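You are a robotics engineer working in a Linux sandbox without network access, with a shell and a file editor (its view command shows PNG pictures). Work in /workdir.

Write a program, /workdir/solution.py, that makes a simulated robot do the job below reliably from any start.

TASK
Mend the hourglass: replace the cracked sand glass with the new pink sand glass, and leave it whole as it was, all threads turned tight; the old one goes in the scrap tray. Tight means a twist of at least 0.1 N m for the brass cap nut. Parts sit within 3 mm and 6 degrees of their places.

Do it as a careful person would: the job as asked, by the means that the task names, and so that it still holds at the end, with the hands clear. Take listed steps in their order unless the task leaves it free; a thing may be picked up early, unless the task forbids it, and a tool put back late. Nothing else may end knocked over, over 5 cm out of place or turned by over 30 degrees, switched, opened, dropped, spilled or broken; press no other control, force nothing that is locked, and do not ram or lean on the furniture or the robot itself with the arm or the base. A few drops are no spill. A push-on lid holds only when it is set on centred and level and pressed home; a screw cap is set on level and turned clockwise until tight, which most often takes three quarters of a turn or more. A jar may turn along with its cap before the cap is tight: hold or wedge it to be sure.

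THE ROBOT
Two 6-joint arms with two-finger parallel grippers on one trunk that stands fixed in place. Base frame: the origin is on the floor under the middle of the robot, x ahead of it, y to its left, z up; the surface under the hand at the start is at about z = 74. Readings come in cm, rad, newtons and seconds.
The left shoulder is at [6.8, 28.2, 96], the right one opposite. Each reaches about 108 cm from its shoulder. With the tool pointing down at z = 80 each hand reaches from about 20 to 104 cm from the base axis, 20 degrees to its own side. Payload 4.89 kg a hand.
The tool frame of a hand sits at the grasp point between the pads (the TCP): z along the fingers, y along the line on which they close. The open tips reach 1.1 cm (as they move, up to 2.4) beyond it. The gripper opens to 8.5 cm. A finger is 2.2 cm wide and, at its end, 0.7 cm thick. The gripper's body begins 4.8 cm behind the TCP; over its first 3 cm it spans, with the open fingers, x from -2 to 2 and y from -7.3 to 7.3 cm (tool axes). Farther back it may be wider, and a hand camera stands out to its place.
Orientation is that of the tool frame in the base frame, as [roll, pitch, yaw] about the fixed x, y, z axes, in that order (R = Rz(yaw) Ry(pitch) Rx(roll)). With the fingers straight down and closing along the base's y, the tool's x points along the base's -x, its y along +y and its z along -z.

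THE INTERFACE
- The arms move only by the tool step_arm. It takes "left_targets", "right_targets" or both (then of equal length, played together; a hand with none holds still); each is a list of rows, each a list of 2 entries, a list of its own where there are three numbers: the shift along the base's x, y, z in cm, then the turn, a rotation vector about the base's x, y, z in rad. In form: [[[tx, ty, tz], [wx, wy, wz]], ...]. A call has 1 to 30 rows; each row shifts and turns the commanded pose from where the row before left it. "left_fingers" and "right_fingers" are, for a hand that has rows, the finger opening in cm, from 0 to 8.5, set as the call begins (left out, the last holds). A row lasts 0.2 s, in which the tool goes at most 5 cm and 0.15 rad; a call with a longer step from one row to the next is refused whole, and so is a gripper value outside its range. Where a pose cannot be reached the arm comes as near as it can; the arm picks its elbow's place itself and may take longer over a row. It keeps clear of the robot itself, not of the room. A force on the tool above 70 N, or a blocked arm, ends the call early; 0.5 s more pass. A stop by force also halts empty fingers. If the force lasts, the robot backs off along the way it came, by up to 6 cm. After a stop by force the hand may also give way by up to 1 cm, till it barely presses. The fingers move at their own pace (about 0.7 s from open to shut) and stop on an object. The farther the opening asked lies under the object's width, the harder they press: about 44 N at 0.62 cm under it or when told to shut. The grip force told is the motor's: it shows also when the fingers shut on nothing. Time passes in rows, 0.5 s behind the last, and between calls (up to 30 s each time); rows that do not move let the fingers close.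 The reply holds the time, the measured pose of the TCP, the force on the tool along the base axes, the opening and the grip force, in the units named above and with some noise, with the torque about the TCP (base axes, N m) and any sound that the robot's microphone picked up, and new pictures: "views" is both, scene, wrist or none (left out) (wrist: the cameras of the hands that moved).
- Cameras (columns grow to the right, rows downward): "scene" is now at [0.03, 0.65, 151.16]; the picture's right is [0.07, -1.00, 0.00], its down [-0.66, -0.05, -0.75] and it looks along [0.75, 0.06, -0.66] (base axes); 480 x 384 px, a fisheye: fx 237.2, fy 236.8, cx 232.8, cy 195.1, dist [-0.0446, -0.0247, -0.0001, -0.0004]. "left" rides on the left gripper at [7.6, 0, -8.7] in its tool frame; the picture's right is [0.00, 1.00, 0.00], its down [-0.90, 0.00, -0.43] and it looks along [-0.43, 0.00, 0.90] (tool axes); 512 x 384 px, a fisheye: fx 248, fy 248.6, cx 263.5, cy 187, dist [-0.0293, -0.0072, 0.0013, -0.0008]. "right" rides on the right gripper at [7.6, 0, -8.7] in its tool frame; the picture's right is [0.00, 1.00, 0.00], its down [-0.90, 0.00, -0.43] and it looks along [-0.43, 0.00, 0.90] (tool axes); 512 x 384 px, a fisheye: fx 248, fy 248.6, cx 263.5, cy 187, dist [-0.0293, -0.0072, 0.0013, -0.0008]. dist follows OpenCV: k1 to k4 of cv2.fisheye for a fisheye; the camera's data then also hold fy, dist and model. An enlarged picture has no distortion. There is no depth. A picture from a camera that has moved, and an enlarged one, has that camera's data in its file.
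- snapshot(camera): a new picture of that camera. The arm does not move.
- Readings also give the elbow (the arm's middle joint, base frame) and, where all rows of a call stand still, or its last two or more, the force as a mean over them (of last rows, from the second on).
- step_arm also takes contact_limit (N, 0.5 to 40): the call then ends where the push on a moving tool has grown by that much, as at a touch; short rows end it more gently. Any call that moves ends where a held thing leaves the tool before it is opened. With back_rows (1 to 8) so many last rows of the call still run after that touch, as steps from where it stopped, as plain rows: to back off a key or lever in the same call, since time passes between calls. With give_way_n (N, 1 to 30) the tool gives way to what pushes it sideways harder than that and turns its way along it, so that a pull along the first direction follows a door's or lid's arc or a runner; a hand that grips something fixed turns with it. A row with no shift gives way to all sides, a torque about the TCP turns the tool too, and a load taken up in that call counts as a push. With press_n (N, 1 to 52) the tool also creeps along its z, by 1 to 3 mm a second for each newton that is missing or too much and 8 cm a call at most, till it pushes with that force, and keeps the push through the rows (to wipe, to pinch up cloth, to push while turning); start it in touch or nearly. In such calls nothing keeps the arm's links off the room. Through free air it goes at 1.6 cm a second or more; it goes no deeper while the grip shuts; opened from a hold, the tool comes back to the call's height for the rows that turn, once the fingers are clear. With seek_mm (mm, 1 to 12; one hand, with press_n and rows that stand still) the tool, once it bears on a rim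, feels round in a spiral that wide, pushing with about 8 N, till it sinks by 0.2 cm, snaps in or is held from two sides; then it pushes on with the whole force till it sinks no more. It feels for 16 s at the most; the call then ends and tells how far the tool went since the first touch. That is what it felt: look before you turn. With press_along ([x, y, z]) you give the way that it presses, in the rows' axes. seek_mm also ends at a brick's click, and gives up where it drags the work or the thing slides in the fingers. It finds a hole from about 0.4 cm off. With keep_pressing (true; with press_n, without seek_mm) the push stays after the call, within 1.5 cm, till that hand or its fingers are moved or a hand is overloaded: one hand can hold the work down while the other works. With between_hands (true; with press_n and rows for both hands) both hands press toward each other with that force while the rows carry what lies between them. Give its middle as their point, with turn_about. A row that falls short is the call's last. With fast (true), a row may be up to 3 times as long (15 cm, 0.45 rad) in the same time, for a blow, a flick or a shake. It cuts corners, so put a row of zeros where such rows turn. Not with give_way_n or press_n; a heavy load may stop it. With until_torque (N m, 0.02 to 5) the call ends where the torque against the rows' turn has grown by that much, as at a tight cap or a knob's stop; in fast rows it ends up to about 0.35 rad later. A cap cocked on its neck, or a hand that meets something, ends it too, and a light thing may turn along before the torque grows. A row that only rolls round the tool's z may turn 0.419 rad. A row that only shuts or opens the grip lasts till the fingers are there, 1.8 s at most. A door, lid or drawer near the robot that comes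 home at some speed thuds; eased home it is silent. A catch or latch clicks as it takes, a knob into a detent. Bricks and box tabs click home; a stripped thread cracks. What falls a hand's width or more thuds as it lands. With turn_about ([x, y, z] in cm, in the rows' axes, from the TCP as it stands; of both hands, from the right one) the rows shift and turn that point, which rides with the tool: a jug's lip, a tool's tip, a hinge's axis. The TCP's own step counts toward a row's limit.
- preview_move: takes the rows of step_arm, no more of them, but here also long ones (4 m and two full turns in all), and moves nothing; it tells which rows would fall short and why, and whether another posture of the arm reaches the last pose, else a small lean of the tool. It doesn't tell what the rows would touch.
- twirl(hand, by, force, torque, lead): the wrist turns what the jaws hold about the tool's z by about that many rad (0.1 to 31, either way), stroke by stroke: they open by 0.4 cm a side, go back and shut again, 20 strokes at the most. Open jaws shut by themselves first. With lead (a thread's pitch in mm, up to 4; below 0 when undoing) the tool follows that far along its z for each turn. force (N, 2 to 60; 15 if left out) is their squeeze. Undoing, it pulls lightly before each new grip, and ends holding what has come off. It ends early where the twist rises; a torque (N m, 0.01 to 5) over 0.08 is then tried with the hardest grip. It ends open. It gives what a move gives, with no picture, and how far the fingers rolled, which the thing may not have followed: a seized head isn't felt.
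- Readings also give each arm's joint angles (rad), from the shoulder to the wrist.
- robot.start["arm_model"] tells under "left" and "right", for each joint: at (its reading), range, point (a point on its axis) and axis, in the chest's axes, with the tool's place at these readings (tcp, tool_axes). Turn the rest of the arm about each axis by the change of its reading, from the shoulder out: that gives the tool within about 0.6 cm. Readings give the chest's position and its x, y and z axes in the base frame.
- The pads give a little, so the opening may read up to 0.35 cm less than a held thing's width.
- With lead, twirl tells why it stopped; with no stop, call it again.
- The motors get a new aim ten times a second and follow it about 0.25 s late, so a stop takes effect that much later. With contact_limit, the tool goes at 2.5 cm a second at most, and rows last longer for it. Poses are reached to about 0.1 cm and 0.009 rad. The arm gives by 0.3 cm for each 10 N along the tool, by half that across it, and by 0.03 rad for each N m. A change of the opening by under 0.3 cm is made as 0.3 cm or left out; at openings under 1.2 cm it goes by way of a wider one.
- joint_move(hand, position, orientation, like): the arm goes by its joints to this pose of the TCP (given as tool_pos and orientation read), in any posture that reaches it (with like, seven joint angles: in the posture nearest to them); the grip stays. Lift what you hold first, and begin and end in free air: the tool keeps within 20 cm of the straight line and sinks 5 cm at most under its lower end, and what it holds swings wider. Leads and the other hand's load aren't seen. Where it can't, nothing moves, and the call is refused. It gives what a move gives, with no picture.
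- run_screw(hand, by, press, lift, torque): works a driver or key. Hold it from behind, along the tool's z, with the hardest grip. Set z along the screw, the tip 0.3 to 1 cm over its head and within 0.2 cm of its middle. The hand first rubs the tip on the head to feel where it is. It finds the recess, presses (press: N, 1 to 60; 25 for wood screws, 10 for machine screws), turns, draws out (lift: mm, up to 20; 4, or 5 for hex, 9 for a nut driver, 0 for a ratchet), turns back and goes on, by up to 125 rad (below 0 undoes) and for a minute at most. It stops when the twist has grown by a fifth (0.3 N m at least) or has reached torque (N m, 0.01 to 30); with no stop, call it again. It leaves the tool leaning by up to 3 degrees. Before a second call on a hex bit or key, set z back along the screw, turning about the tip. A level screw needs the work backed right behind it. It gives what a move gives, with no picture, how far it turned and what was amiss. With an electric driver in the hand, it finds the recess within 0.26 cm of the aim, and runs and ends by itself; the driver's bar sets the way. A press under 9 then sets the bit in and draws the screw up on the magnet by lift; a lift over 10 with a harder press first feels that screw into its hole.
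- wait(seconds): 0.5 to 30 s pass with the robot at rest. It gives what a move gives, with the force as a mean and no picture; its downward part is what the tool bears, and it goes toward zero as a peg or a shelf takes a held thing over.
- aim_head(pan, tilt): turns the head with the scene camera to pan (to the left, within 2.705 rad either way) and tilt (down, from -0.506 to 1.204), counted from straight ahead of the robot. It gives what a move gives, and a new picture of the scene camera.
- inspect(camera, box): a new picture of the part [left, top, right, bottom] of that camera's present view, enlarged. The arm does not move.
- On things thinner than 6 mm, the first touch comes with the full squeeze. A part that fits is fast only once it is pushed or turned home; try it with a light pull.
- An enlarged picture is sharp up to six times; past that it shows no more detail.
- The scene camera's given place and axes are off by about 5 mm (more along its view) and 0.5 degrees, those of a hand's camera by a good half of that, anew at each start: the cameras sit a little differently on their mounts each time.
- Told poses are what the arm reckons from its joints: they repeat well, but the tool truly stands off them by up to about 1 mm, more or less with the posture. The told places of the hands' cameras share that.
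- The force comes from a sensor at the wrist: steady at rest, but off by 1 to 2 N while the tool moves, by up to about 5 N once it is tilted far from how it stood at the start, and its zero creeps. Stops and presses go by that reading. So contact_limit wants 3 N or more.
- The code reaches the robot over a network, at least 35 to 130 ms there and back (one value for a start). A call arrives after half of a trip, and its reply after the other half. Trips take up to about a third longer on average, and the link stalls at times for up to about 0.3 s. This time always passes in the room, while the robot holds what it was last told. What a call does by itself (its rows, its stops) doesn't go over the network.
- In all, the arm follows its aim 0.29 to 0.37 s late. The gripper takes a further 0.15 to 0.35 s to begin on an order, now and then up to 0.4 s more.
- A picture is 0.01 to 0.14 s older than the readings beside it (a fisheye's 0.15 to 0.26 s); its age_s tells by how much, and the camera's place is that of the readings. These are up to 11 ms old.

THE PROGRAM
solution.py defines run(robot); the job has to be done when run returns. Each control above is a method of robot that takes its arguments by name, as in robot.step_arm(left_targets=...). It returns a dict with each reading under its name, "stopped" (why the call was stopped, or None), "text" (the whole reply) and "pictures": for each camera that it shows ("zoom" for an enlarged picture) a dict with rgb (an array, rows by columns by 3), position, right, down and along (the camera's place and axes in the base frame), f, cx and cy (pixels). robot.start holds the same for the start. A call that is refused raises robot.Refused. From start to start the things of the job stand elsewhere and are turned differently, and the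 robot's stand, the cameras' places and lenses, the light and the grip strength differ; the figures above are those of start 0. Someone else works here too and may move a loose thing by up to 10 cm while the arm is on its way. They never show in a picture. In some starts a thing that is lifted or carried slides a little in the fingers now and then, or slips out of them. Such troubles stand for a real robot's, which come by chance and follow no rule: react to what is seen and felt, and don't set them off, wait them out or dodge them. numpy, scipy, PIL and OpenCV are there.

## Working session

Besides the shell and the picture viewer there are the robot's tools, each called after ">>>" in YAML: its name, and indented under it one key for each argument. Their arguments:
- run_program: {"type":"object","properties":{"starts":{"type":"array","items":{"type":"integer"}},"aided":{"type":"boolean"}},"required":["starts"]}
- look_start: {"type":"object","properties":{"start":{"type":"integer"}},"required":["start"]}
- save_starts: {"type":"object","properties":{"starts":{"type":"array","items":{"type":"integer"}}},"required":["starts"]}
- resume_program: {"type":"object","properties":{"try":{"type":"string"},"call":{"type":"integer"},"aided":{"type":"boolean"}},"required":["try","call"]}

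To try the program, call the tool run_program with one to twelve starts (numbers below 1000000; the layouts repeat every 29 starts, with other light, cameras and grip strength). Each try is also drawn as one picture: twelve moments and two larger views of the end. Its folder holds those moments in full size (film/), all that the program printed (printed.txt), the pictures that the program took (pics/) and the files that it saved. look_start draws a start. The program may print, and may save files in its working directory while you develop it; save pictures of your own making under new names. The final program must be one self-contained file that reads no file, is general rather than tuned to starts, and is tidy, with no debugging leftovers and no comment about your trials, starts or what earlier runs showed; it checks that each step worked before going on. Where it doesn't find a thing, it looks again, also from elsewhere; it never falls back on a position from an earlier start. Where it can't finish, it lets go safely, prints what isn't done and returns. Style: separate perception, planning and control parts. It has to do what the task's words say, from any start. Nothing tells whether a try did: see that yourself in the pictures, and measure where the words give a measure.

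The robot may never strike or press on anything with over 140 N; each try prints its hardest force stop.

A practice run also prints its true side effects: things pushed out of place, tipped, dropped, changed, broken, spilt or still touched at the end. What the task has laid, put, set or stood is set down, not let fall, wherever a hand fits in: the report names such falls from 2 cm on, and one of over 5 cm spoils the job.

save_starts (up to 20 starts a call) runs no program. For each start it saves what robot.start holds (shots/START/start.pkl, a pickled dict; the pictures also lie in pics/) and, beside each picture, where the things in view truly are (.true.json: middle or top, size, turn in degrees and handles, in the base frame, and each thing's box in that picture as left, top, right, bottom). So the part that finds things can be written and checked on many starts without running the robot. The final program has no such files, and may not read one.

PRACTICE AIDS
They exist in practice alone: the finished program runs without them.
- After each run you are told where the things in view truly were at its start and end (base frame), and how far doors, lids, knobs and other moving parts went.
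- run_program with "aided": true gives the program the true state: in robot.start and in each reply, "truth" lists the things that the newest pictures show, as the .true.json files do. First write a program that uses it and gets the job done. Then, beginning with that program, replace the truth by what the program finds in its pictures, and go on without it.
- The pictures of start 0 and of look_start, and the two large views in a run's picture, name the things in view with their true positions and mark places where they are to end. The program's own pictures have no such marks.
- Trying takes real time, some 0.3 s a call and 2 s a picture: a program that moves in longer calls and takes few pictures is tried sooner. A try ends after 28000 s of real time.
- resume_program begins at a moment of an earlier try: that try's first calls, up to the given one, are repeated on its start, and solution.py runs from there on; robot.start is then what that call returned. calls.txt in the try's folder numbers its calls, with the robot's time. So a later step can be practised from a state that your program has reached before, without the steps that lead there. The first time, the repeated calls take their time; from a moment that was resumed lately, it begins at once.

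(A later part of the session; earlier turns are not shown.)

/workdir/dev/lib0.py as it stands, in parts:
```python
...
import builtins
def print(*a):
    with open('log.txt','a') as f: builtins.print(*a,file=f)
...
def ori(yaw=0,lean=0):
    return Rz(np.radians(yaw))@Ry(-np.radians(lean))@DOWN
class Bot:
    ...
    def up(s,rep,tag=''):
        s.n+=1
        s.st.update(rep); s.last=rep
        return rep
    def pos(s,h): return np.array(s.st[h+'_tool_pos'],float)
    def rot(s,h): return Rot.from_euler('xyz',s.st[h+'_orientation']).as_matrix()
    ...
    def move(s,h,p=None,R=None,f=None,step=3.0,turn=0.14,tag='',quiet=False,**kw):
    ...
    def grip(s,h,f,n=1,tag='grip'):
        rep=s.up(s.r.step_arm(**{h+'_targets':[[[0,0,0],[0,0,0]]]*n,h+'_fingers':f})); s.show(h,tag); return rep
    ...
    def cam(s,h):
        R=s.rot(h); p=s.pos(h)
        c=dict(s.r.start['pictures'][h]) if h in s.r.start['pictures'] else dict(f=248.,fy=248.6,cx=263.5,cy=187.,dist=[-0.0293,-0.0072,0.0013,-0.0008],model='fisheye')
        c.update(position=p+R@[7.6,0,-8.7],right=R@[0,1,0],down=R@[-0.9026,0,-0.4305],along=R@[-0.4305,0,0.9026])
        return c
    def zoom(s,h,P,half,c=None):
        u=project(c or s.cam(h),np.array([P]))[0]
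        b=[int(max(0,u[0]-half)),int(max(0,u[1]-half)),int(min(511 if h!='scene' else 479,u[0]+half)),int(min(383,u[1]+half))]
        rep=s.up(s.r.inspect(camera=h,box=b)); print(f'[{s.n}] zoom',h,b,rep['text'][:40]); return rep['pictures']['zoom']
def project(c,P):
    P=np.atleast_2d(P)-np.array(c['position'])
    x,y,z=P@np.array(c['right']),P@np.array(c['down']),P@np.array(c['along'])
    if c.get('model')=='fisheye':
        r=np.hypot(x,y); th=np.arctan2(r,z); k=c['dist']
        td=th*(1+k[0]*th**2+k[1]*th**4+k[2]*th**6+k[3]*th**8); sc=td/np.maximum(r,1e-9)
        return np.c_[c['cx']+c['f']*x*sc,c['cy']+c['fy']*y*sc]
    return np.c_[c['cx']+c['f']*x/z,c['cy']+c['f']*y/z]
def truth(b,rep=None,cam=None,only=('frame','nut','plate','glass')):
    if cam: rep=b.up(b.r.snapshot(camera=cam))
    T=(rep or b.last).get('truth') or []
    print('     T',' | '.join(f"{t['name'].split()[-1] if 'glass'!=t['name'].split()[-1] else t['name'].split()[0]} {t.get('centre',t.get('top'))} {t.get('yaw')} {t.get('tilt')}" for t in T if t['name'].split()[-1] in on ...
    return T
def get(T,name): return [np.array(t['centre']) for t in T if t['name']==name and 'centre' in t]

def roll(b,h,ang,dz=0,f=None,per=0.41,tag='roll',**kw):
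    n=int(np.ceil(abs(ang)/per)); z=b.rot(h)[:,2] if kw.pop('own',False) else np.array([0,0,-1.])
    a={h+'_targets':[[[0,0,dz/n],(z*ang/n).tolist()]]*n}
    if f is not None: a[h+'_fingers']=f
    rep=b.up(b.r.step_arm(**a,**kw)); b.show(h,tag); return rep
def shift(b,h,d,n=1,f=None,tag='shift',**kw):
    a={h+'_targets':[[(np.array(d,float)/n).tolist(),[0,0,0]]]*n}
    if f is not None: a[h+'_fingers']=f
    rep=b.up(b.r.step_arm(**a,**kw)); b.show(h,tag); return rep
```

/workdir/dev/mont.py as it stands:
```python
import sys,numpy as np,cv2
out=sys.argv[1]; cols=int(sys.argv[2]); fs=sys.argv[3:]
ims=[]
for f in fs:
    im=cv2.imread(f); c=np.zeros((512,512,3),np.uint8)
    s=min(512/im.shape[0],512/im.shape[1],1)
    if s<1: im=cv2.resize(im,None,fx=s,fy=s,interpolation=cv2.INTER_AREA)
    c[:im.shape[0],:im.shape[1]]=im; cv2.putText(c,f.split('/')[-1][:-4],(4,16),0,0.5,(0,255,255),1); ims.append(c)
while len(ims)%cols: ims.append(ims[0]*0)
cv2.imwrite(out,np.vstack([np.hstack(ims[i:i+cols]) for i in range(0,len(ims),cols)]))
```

View /workdir/tmp/a.png

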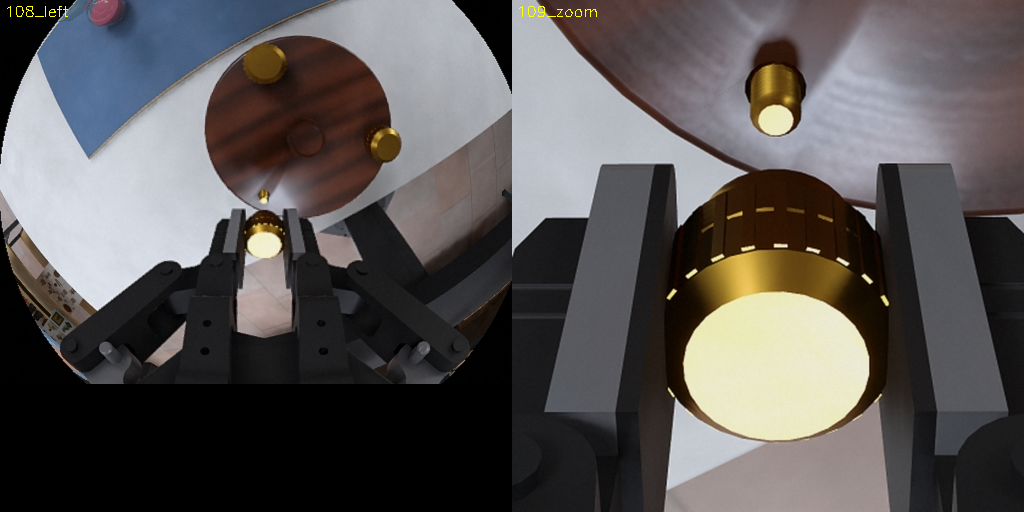

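```bash
cd /workdir; cat > dev/ortho.py <<'E'
import sys,json,numpy as np,cv2
exec(open('/workdir/dev/lib0.py').read().replace('def print(','def _p('))
def load(f):
    c=json.load(open(f+'.json')); c['rgb']=cv2.imread(f+'.png'); return c
def side(c,C,r,z0,z1,s=60):
    v=np.array(C[:2])-np.array(c['position'][:2]); v/=np.linalg.norm(v); u=np.array([v[1],-v[0],0])
    a,z=np.meshgrid(np.arange(-r,r,1/s),np.arange(z1,z0,-1/s))
    P=np.array([C[0],C[1],0])+a[...,None]*u+z[...,None]*[0,0,1]
    uv=project(c,P.reshape(-1,3)).reshape(*a.shape,2).astype('f4')
    im=cv2.remap(c['rgb'],uv[...,0],uv[...,1],cv2.INTER_CUBIC)
    im=np.clip(im*1.4,0,255).astype('u1')
    for k in range(int(np.ceil(z0)),int(z1)+1):
        y=int((z1-k)*s); cv2.line(im,(0,y),(im.shape[1],y),(0,255,0),1); cv2.putText(im,str(k),(0,y-2),0,.45,(0,255,255))
    for k in range(-int(r),int(r)+1):
        x=int((k+r)*s); cv2.line(im,(x,0),(x,im.shape[0]),(0,200,0),1)
    return im
if __name__=='__main__':
    P='runs/005_start0/pics/'
    a=side(load(P+'016_zoom'),[88.6,19.1],3.5,73.5,94,50)
    b=side(load(P+'011_zoom'),[82.17,6.3],7,73.5,94,50)
    c=side(load(P+'011_zoom'),[79.95,10.45],2,73.5,94,50)
    cv2.imwrite('tmp/a.png',np.hstack([a,b,c]))
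E
python3 dev/ortho.py
```

```text
(no output)
```

View /workdir/tmp/a.png

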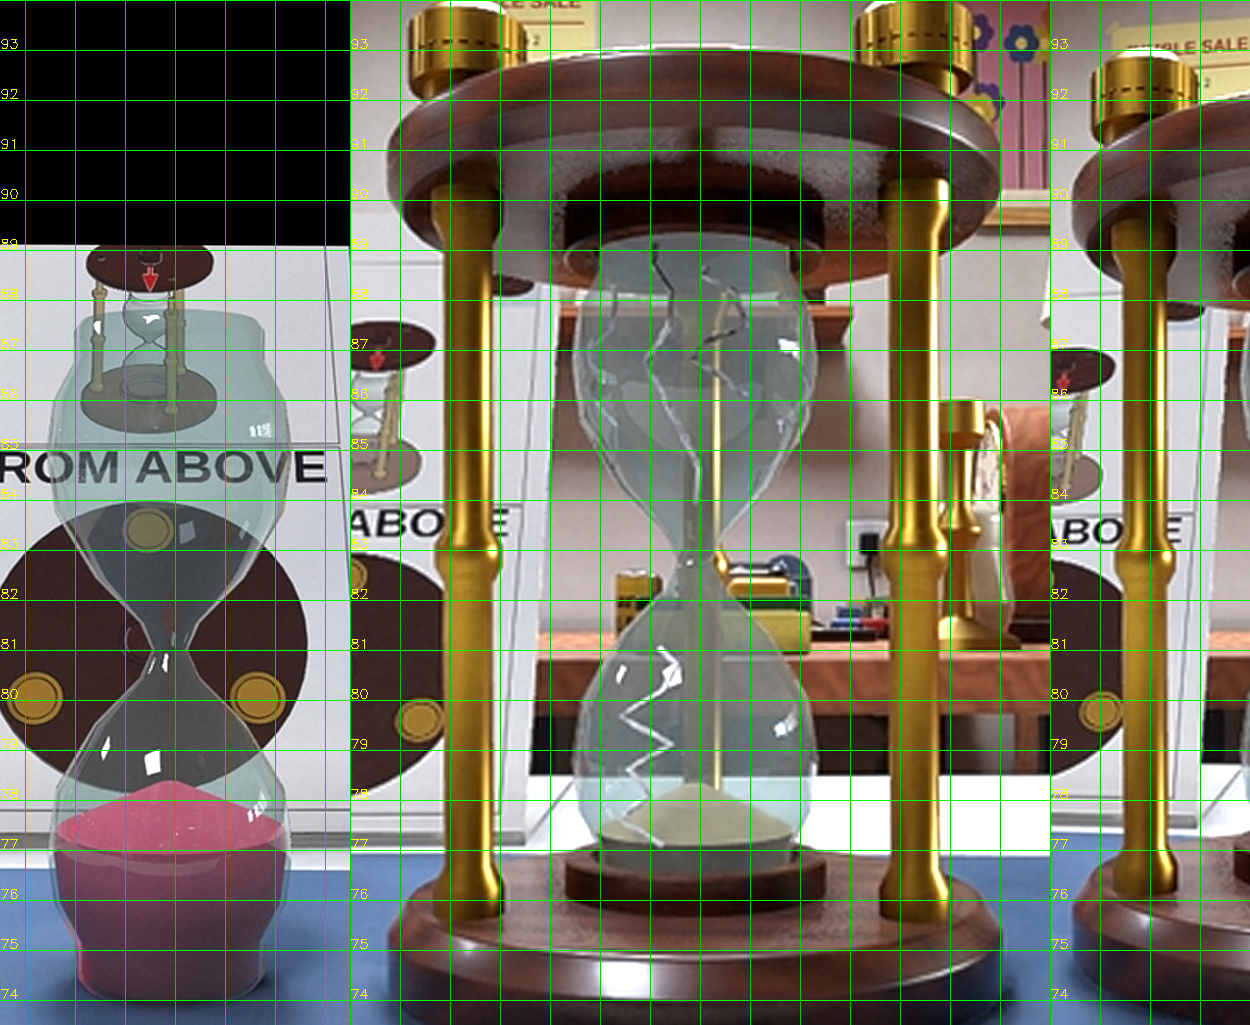

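```bash
cd /workdir; cat > dev/e6.py <<'E'
PARK={'left':[50,32,108],'right':[50,-32,108]}
def T_(b,cam,name,near=None):
    T=truth(b,cam=cam); L=get(T,name)
    if not L and cam!='scene': return T_(b,'scene',name,near)
    return L[0] if near is None else min(L,key=lambda p:np.linalg.norm(p[:2]-near[:2]))
def set_q6(b,h,q,**kw):
    return roll(b,h,(b.st[h+'_joint angles'][6]-q)*(1 if h=='left' else -1),**kw)
def reach(b,h,p,R):
    w=Rot.from_matrix(R@b.rot(h).T).as_rotvec()
    return 'every row' in b.r.preview_move(**{h+'_targets':[[(np.array(p)-b.pos(h)).tolist(),w.tolist()]]})['text']
def radial(h,p):
    d=np.array(p[:2])-[6,42 if h=='left' else -42]; return np.degrees(np.arctan2(d[1],d[0])),np.r_[d/np.linalg.norm(d),0]
def tcp(c,R,beyond): return np.array(c)-R[:,2]*beyond
def touch(b,h,dz,lim=3,tag='touch'):
    shift(b,h,[0,0,-dz],n=int(min(30,np.ceil(dz/0.12))),tag=tag,contact_limit=lim); return bool(b.last['stopped'])
def views(b,h,C,zs,tag):
    for yaw in (-120,0,120):
        b.move(h,[C[0],C[1],zs],ori(yaw,0),turn=0.14,quiet=True); b.grip(h,8.5,2,tag=tag); b.zoom(h,C,110)
    b.move(h,[C[0]-6,C[1],zs+6],ori(0,0),quiet=True); b.grip(h,8.5,2,tag=tag); b.zoom(h,C,75)
def carry_hourglass(b,H,W,z0,z1,Rg):
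    h='left'; k=tcp([H[0],H[1],z0+17.3],Rg,1.45)
    b.move(h,k+[0,0,3],Rg,f=3.6); b.move(h,k,Rg,step=1); b.grip(h,0); b.zoom(h,[H[0],H[1],z0+16.2],110)
    top=max(z0,z1)+0.5-z0
    b.move(h,k+[0,0,top],step=0.3,tag='lift'); 
    b.move(h,k+[W[0]-H[0],W[1]-H[1],top],step=2,tag='carried'); truth(b,cam=h)
    touch(b,h,2,5); b.grip(h,3.6,2); b.move(h,b.pos(h)+[0,0,4])
def unscrew(b,N,top):
    h='left'; z=top+2.55
    b.move(h,[N[0],N[1],z+3],ori(0,0),f=3.2); set_q6(b,h,-2.8)
    b.move(h,[N[0],N[1],z],step=1)
    for i in range(12):
        b.grip(h,1.7); roll(b,h,-5.6,0.089)
        if i>=6:
            shift(b,h,[0,0,0.5],n=10,tag='pull',contact_limit=3)
            if not b.last['stopped']: break
        b.grip(h,3.2); roll(b,h,5.6,top+2.55+0.089*(i+1)-b.pos(h)[2])
    shift(b,h,[0,0,2],n=3); set_q6(b,h,0.3); b.zoom(h,b.pos(h)+[0,0,-2],60); truth(b)
def run(robot):
    b=Bot(robot); h='left'; b.last=robot.start
    b.up(robot.aim_head(pan=0.05,tilt=0.72)); b.move('right',PARK['right']); b.move(h,PARK[h])
    H=T_(b,'scene','hourglass frame'); b.zoom('scene',H,100,b.last['pictures']['scene'])
    b.move(h,[H[0]-10,H[1]+3,101],ori(-15,0)); b.grip(h,8.5,2); H=T_(b,h,'hourglass frame'); b.zoom(h,[H[0],H[1],91],70)
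    yaw,out=radial(h,H)
    for lean in range(0,31,5):
        Rg=ori(yaw,lean)
        if reach(b,h,np.array([H[0],H[1],97])+2*out,Rg): break
    print('lean',lean)
    W=np.array([H[0]-20,np.clip(H[1],0,8)])
    carry_hourglass(b,H,W,74.7,74,Rg)
    C=np.r_[T_(b,h,'hourglass frame')[:2],90.2]
    views(b,h,C,98,'calib')
    T=truth(b); nuts=sorted(get(T,'brass cap nut'),key=lambda p:p[1]); assert len(nuts)==3
    spots=[C[:2]+[-4+0*i,12+6*i] for i in range(3)]
    for N,S in zip(nuts,spots):
        N=T_(b,h,'brass cap nut',N)
        unscrew(b,N,90.2)
        R=b.rot(h); b.move(h,[S[0],S[1],b.pos(h)[2]]); b.move(h,[S[0],S[1],77.3],tag='above spot'); truth(b,cam=h)
        touch(b,h,1.5); b.grip(h,3.2,2); b.move(h,b.pos(h)+[0,0,5]); b.grip(h,8.5,3); b.zoom(h,[S[0],S[1],76],60); truth(b)
        b.move(h,[S[0],S[1],98]); b.move(h,C+[0,0,7],ori(0,0)); b.grip(h,8.5,2); b.zoom(h,C,110)
    # plate
    K=T_(b,h,'hourglass end plate'); k=np.array([K[0],K[1],90.2+2.6])
    b.move(h,k+[0,0,3],ori(0,0),f=3.6); b.move(h,k,step=1); b.grip(h,1.5); b.zoom(h,C,150)
    shift(b,h,[0,0,4],n=16,tag='plate up',contact_limit=6); b.zoom(h,b.pos(h)+[0,0,-2.6],150); truth(b)
    PS=C[:2]+[-1,-17]
    b.move(h,[PS[0],PS[1],b.pos(h)[2]]); b.move(h,[PS[0],PS[1],79.2],tag='above spot'); b.zoom(h,b.pos(h)+[0,0,-2.6],150);truth(b)
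    touch(b,h,1.5); b.grip(h,3.6,2); b.move(h,b.pos(h)+[0,0,6]); b.grip(h,8.5,3); b.zoom(h,[PS[0],PS[1],76],110); truth(b)
    b.move(h,[PS[0],PS[1],98]); views(b,h,C,98,'open frame')
    F=T_(b,h,'cracked sand glass'); b.move(h,PARK[h],ori(0,0))
    # old glass
    h='right'; Rg=ori(60,18); g=tcp([F[0],F[1],75.8+10.1],Rg,1.1)
    b.move(h,g+[0,0,12],Rg); b.grip(h,8.5,2); b.zoom(h,[F[0],F[1],85],110); F=T_(b,h,'cracked sand glass'); g=tcp([F[0],F[1],75.8+10.1],Rg,1.1)
    b.move(h,g+[0,0,7],Rg,f=5.9); b.move(h,g,Rg,step=0.6,contact_limit=4); b.grip(h,4.4); b.zoom(h,[F[0],F[1],83],110)
    shift(b,h,[0,0,16.5],n=20,contact_limit=6,tag='glass up'); b.zoom(h,b.pos(h)+[0,0,-5],110); truth(b)
    Y=[np.array(t['top']) for t in truth(b,cam='scene') if 'top' in t][0]+[-2,0,0]
    yaw,out=radial(h,Y); Rg=ori(yaw,18); g=tcp(Y+[0,0,10.1],Rg,1.1)
    b.move(h,[g[0]-8,g[1],b.pos(h)[2]],Rg); b.zoom(h,Y,130); b.move(h,g+[0,0,5],Rg); b.move(h,g+[0,0,0.7],Rg); truth(b,cam=h)
    touch(b,h,2); b.grip(h,7,2); b.move(h,b.pos(h)+[-2,0,8]); b.grip(h,8.5,2); b.zoom(h,Y,110); truth(b); b.move(h,PARK[h],ori(0,0))
    # new glass
    h='left'; G=T_(b,'scene','pink sand glass'); yaw,out=radial(h,G); Rg=ori(yaw,18); g=tcp([G[0],G[1],74.7+10.1],Rg,1.1)
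    b.move(h,g-10*out+[0,0,8],Rg); b.grip(h,8.5,2); b.zoom(h,G,80)
    b.move(h,g+[0,0,7],Rg); b.grip(h,8.5,2); b.zoom(h,G,90); G=T_(b,h,'pink sand glass'); g=tcp([G[0],G[1],74.7+10.1],Rg,1.1)
    b.move(h,g+[0,0,7],Rg,f=6.5); b.move(h,g,Rg,step=1); b.grip(h,4.4); b.zoom(h,G,110)
    shift(b,h,[0,0,2],n=4,tag='lift'); b.zoom(h,G+[0,0,2],110); truth(b)
    Rg=ori(-60,18); F=T_(b,'scene','hourglass frame'); g=tcp([F[0],F[1],75.8+10.1],Rg,1.1)
    b.move(h,g+[10,8,1],Rg); b.move(h,g+[10,8,16.5],Rg); b.move(h,g+[0,0,16.5],Rg); b.zoom(h,[F[0],F[1],88],110); truth(b)
    b.move(h,g+[0,0,1.2],Rg,step=0.6,contact_limit=4); b.zoom(h,[F[0],F[1],78],80); truth(b)
    touch(b,h,2); b.grip(h,5.9,2); b.move(h,b.pos(h)+[0,0,8],step=1); b.grip(h,8.5,2); b.zoom(h,[F[0],F[1],83],110); truth(b)
    b.move(h,C+[0,0,8],ori(0,0)); b.grip(h,8.5,2); b.zoom(h,C,110)
    F=T_(b,h,'hourglass frame')
    b.move(h,[PS[0],PS[1],98]); b.move(h,[PS[0],PS[1],84]); K=T_(b,h,'hourglass end plate'); k=np.array([K[0],K[1],75.9+2.6])
    b.move(h,k+[0,0,3],ori(0,0),f=3.6); b.move(h,k,ori(0,0),step=1); b.grip(h,1.5)
    b.move(h,[k[0],k[1],96],tag='plate up');b.move(h,[F[0]+8,F[1],96]); b.zoom(h,[F[0],F[1],88],150); b.move(h,[F[0],F[1],95.3],ori(0,0),tag='over'); b.zoom(h,C,150); truth(b)
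    touch(b,h,3.2,4); truth(b,cam=h); b.grip(h,3.6,2); b.move(h,C+[0,0,7]); b.grip(h,8.5,3); b.zoom(h,C,110); truth(b)
E
cat dev/lib0.py dev/e6.py > solution.py
```

```text
(no output)
```

>>> run_program:
  starts: [4]
  aided: true

```text
start 4: the program ran to its end; ended at 480 s after 271 calls; force stops 0; side effects: none; picture: runs/010_start4/film.png
truly, at the start (base frame, cm): hourglass frame middle [87.1, 6.9, 83.2], turned -91.0 degrees; pink sand glass middle [93.2, 19.8, 81.2], turned -91.0 degrees; hourglass end plate middle [87.1, 6.9, 90.7], turned -91.0 degrees; brass cap nut middle [91.8, 6.8, 91.9], turned -91.0 degrees; brass cap nut middle [84.8, 11.0, 91.9], turned -91.0 degrees; cracked sand glass middle [87.1, 6.9, 83.0], turned -91.0 degrees; scrap tray top [89.9, -13.1, 75.1], turned -91.0 degrees
truly, at the end (base frame, cm): hourglass frame middle [67.0, 7.3, 82.5], turned -91.0 degrees; pink sand glass middle [67.0, 7.2, 82.4], turned -136.0 degrees; hourglass end plate middle [67.0, 7.3, 90.0], turned -91.0 degrees; brass cap nut middle [63.2, 25.0, 75.0], turned -163.0 degrees; brass cap nut middle [63.4, 31.0, 75.0], turned 164.0 degrees; brass cap nut middle [63.2, 19.0, 75.0], turned -149.0 degrees; cracked sand glass middle [87.9, -13.1, 81.6], turned -131.0 degrees; scrap tray top [89.9, -13.1, 75.1], turned -91.0 degrees; blue work board middle [90.1, 6.9, 74.3], turned -91.0 degrees; scrap tray middle [89.9, -13.1, 76.2], turned -91.0 degrees
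```

```bash
cd /workdir; D=$(ls -d runs/* | tail -1); cat $D/printed.txt; grep -E "STOP|lift|carried|up t|over|lean|pull" $D/log.txt | cut -c1-150
```

```text
lean 5
[14] lift t=15.8 p=[87.01, 6.95, 93.59] tilt=[ 77. -27.] yaw=2.735 F=[-0.3, 0.0, -9.1] Mz=0.01 w=2.07 g=37.5 
[15] carried t=18.9 p=[66.97, 6.99, 94.28] tilt=[ 79. -28.] yaw=2.735 F=[0.2, -0.5, -9.3] Mz=0.01 w=2.07 g=38.1 
[17] touch t=22.9 p=[67.02, 6.96, 92.79] tilt=[ 78. -30.] yaw=2.735 F=[-0.2, -0.2, -8.1] Mz=0.03 w=2.07 g=37.2 STOP stopped in row 16 (left hand): the
[63] pull t=119.4 p=[64.6, 2.94, 93.96] tilt=[-3.  0.] yaw=-0.74 F=[-0.2, 0.0, -0.6] Mz=-0.01 w=2.07 g=14.8 
[70] touch t=129.5 p=[63.12, 18.97, 76.65] tilt=[0. 4.] yaw=3.04 F=[0.1, 0.0, 0.8] Mz=0.0 w=2.07 g=14.5 STOP stopped in row 8 (left hand): the force o
[109] pull t=215.6 p=[71.86, 6.93, 93.92] tilt=[1. 6.] yaw=-0.649 F=[-0.2, -0.1, -0.7] Mz=-0.01 w=2.04 g=11.4 
[116] touch t=226.2 p=[63.11, 24.97, 76.61] tilt=[ 5. -4.] yaw=3.126 F=[0.4, -0.3, 0.3] Mz=-0.01 w=2.04 g=10.7 STOP stopped in row 9 (left hand): the 
[155] pull t=310.3 p=[64.9, 11.07, 93.97] tilt=[-1. -4.] yaw=-0.614 F=[0.3, -0.1, -0.8] Mz=0.0 w=2.01 g=13.5 
[162] touch t=320.6 p=[63.12, 31.03, 76.61] tilt=[-4.  5.] yaw=-3.125 F=[0.0, -0.2, 1.0] Mz=0.01 w=2.01 g=13.4 STOP stopped in row 8 (left hand): the 
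[176] plate up t=340.7 p=[67.03, 7.21, 96.84] tilt=[-5.  2.] yaw=-3.14 F=[0.0, -0.1, -1.7] Mz=-0.02 w=2.07 g=22.8 
[181] touch t=347.3 p=[66.16, -10.03, 78.51] tilt=[-4.  2.] yaw=-3.14 F=[-0.1, 0.0, 0.6] Mz=-0.01 w=2.07 g=22.9 STOP stopped in row 9 (left hand): the
[209] glass up t=396.3 p=[66.83, 6.94, 103.25] tilt=[151. 268.] yaw=-2.089 F=[0.0, 0.1, -0.4] Mz=-0.04 w=4.9 g=14.8 
[217] touch t=404.5 p=[87.61, -13.23, 86.22] tilt=[294. 107.] yaw=-2.805 F=[0.1, 0.0, 0.4] Mz=0.02 w=4.9 g=14.9 STOP stopped in row 9 (right hand): th
[235] lift t=428.7 p=[92.88, 19.91, 87.8] tilt=[298. -70.] yaw=2.892 F=[-0.6, -0.3, -2.2] Mz=0.02 w=4.73 g=10.8 
[244] touch t=445.2 p=[66.83, 7.55, 86.91] tilt=[ 157. -268.] yaw=2.1 F=[-0.3, -0.3, -0.2] Mz=0.02 w=4.73 g=10.6 STOP stopped in row 14 (left hand): t
[259] plate up t=466.4 p=[66.05, -10.0, 95.94] tilt=[2. 0.] yaw=-3.14 F=[0.2, -0.2, -1.7] Mz=-0.03 w=2.07 g=22.5 
[262] over t=470.0 p=[67.0, 7.34, 95.24] tilt=[2. 0.] yaw=-3.14 F=[0.0, -0.2, -1.0] Mz=0.0 w=2.07 g=22.6 
[264] touch t=475.3 p=[67.01, 7.29, 92.87] tilt=[2. 0.] yaw=-3.14 F=[0.0, -0.2, 0.7] Mz=0.01 w=2.07 g=22.6 STOP stopped in row 23 (left hand): the for
```

```bash
cd /workdir; P=runs/010_start4/pics; Z=($(ls $P/*zoom.png)); echo ${#Z[@]}; python3 dev/mont.py tmp/a.png 4 ${Z[@]:0:12}; python3 dev/mont.py tmp/b.png 4 ${Z[@]:15:12}; python3 dev/mont.py tmp/c.png 4 ${Z[@]:27:16}; python3 -c "
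import cv2
for n in 'abc':
    i=cv2.imread(f'tmp/{n}.png'); cv2.imwrite(f'tmp/{n}.png',cv2.resize(i,None,fx=.75,fy=.75,interpolation=cv2.INTER_AREA))"
```

```text
40
```

View /workdir/tmp/a.png

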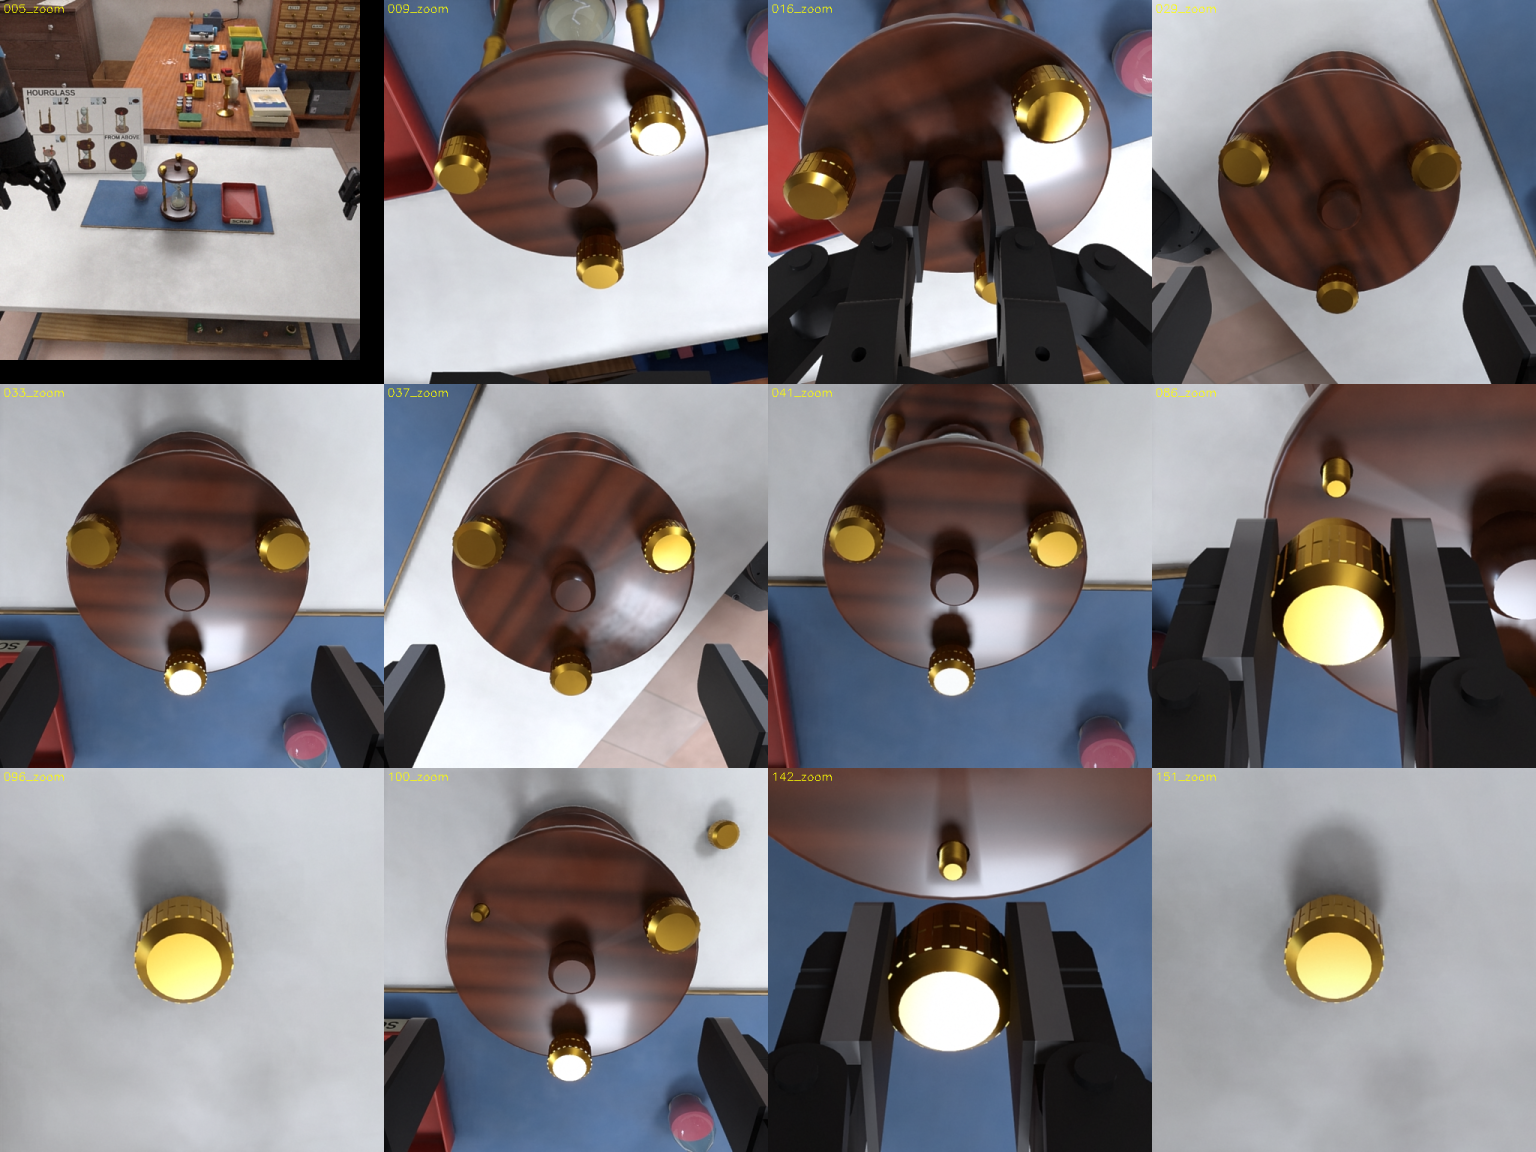

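View /workdir/tmp/b.png

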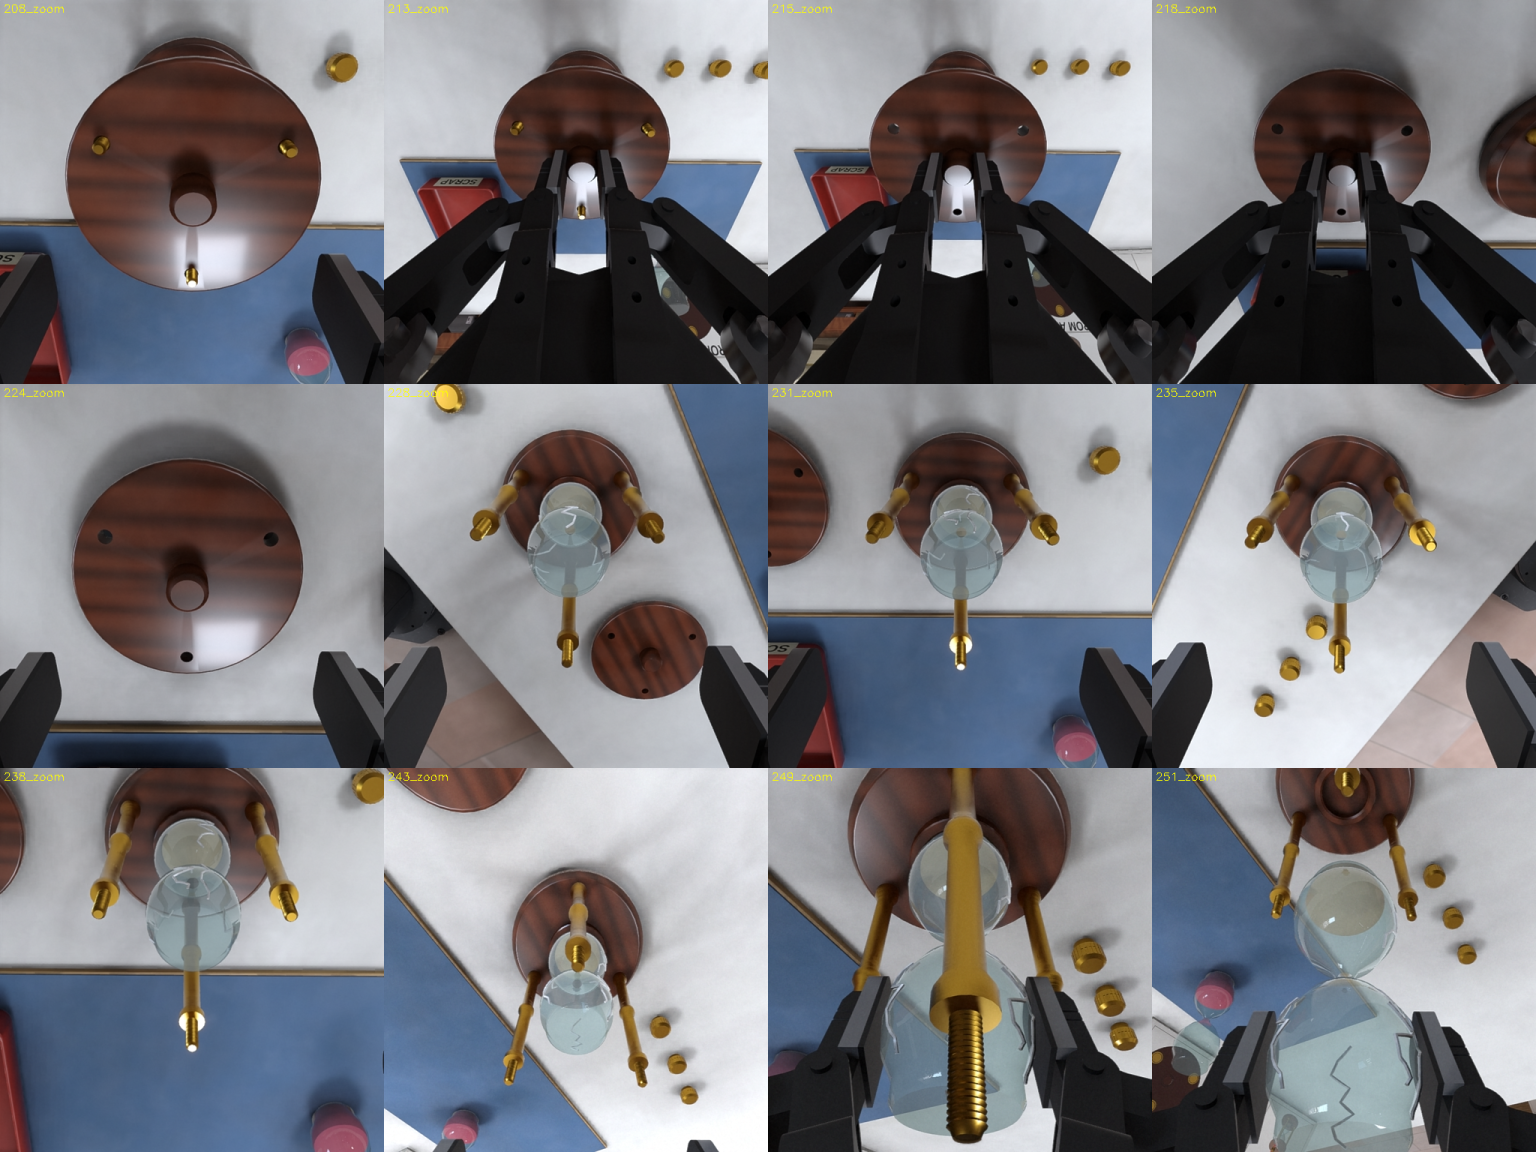

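View /workdir/tmp/c.png

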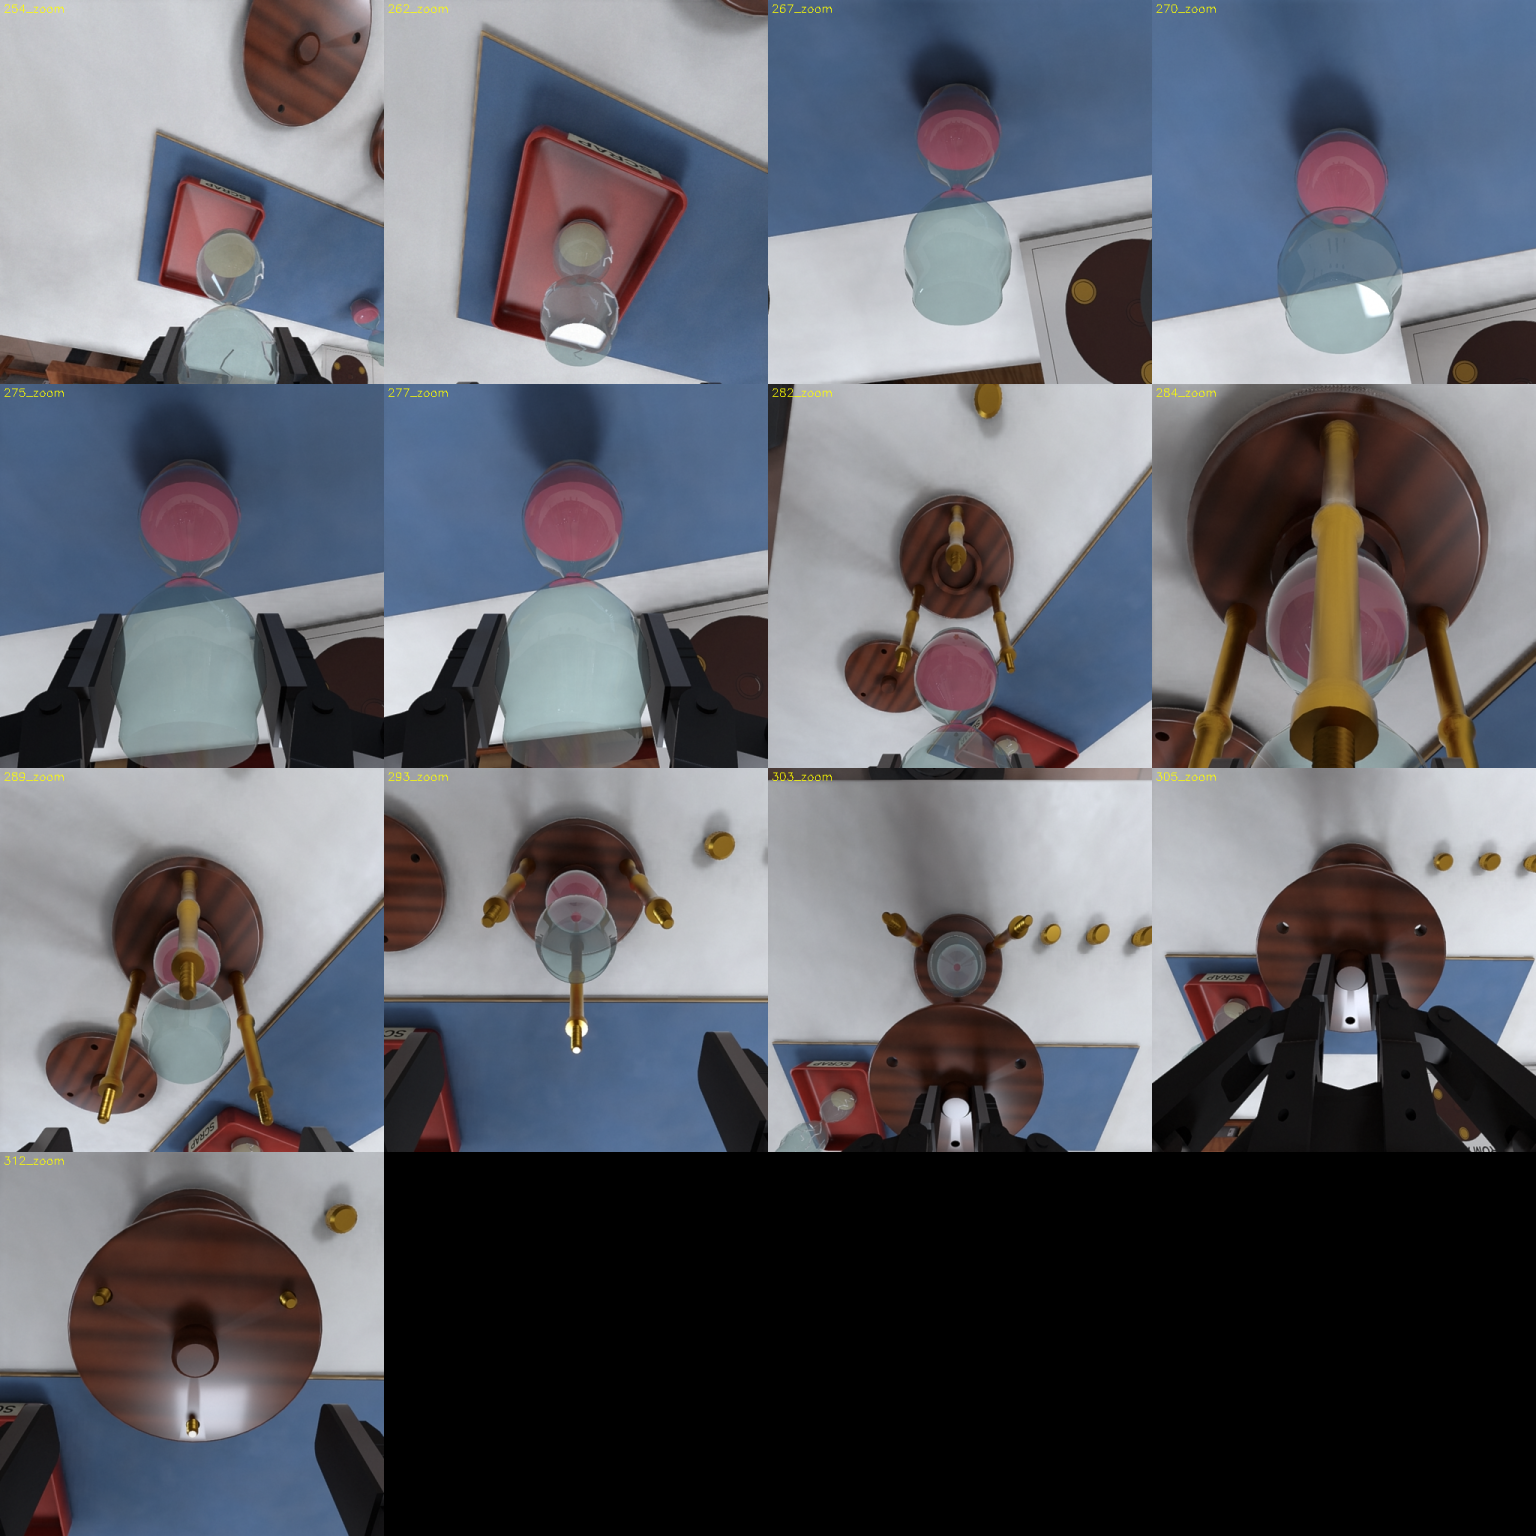

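```bash
cd /workdir; python3 - <<'E'
s=open('dev/e6.py').read()
open('dev/lib1.py','w').write(s[:s.index('def run(')])
E
cat > dev/e7.py <<'E'
def run(robot):
    b=Bot(robot); h='left'; b.last=robot.start
    F=np.array([67.0,7.27]); yaw=np.radians(-1.2)
    studs=[F+4.7*np.array([np.cos(yaw+a),np.sin(yaw+a)]) for a in np.radians([240,0,120])]
    for k,(S,N,off) in enumerate(zip(studs,[[63.2,19,75],[63.2,25,75],[63.4,31,75]],[0,0.12,0.25])):
        S=S+[off,0]
        b.move(h,[N[0],N[1],98],ori(0,0),f=3.2,quiet=True); b.move(h,[N[0],N[1],81],quiet=True); N=T_(b,h,'brass cap nut',np.array(N))
        b.move(h,[N[0],N[1],76.65],ori(0,0),step=1); b.grip(h,1.7)
        b.move(h,[N[0],N[1],95.5],quiet=True); b.move(h,[S[0],S[1],95.5],ori(0,0),quiet=True); set_q6(b,h,2.8); b.move(h,[S[0],S[1],94.2],step=0.5); truth(b,cam=h,only=('nut','frame'))
        touch(b,h,1.5); truth(b,cam=h,only=('nut','frame'))
        shift(b,h,[0,0,-0.08])
        for i in range(10):
            roll(b,h,5.6,-0.089,until_torque=0.06); st=b.last['stopped']
            if i<2 or st: truth(b,cam=h,only=('nut','frame'))
            if st: break
            z=b.pos(h)[2]; b.grip(h,3.2); set_q6(b,h,2.8); b.grip(h,1.7)
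        print(b.last['stopped'])
        b.grip(h,3.2); set_q6(b,h,2.0); b.grip(h,0)
        for i in range(14 if k<2 else 25):
            roll(b,h,0.03 if k<2 else 0.06,tag='creep'); print('      ',b.st['left_moment'])
            if abs(b.st['left_moment'][2])>(0.2 if k<2 else 5): break
        truth(b,cam=h,only=('nut','frame'))
        b.grip(h,3.2); b.move(h,b.pos(h)+[0,0,5],quiet=True); set_q6(b,h,0.3)
E
cat dev/lib0.py dev/lib1.py dev/e7.py > solution.py
```

```text
(no output)
```

>>> resume_program:
  try: "runs/010_start4"
  call: 271
  aided: true

```text
start 4: the program ran to its end; ended at 813 s after 197 calls; force stops 0; side effects: none; picture: runs/011_start4/film.png
truly, at the start (base frame, cm): hourglass frame middle [87.1, 6.9, 83.2], turned -91.0 degrees; pink sand glass middle [93.2, 19.8, 81.2], turned -91.0 degrees; hourglass end plate middle [87.1, 6.9, 90.7], turned -91.0 degrees; brass cap nut middle [91.8, 6.8, 91.9], turned -91.0 degrees; brass cap nut middle [84.8, 11.0, 91.9], turned -91.0 degrees; cracked sand glass middle [87.1, 6.9, 83.0], turned -91.0 degrees; scrap tray top [89.9, -13.1, 75.1], turned -91.0 degrees
truly, at the end (base frame, cm): hourglass frame middle [67.6, 8.3, 82.5], turned -96.0 degrees; pink sand glass middle [67.6, 8.2, 82.3], turned -140.0 degrees; hourglass end plate middle [67.6, 8.3, 90.0], turned -96.0 degrees; brass cap nut middle [72.3, 7.8, 91.3], turned 155.0 degrees; brass cap nut middle [65.7, 12.6, 91.3], turned -2.0 degrees; brass cap nut middle [64.9, 4.5, 91.2], turned 82.0 degrees; cracked sand glass middle [87.9, -13.1, 81.6], turned -131.0 degrees; scrap tray top [89.9, -13.1, 75.1], turned -91.0 degrees; blue work board middle [90.1, 6.9, 74.3], turned -91.0 degrees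; scrap tray middle [89.9, -13.1, 76.2], turned -91.0 degrees
```

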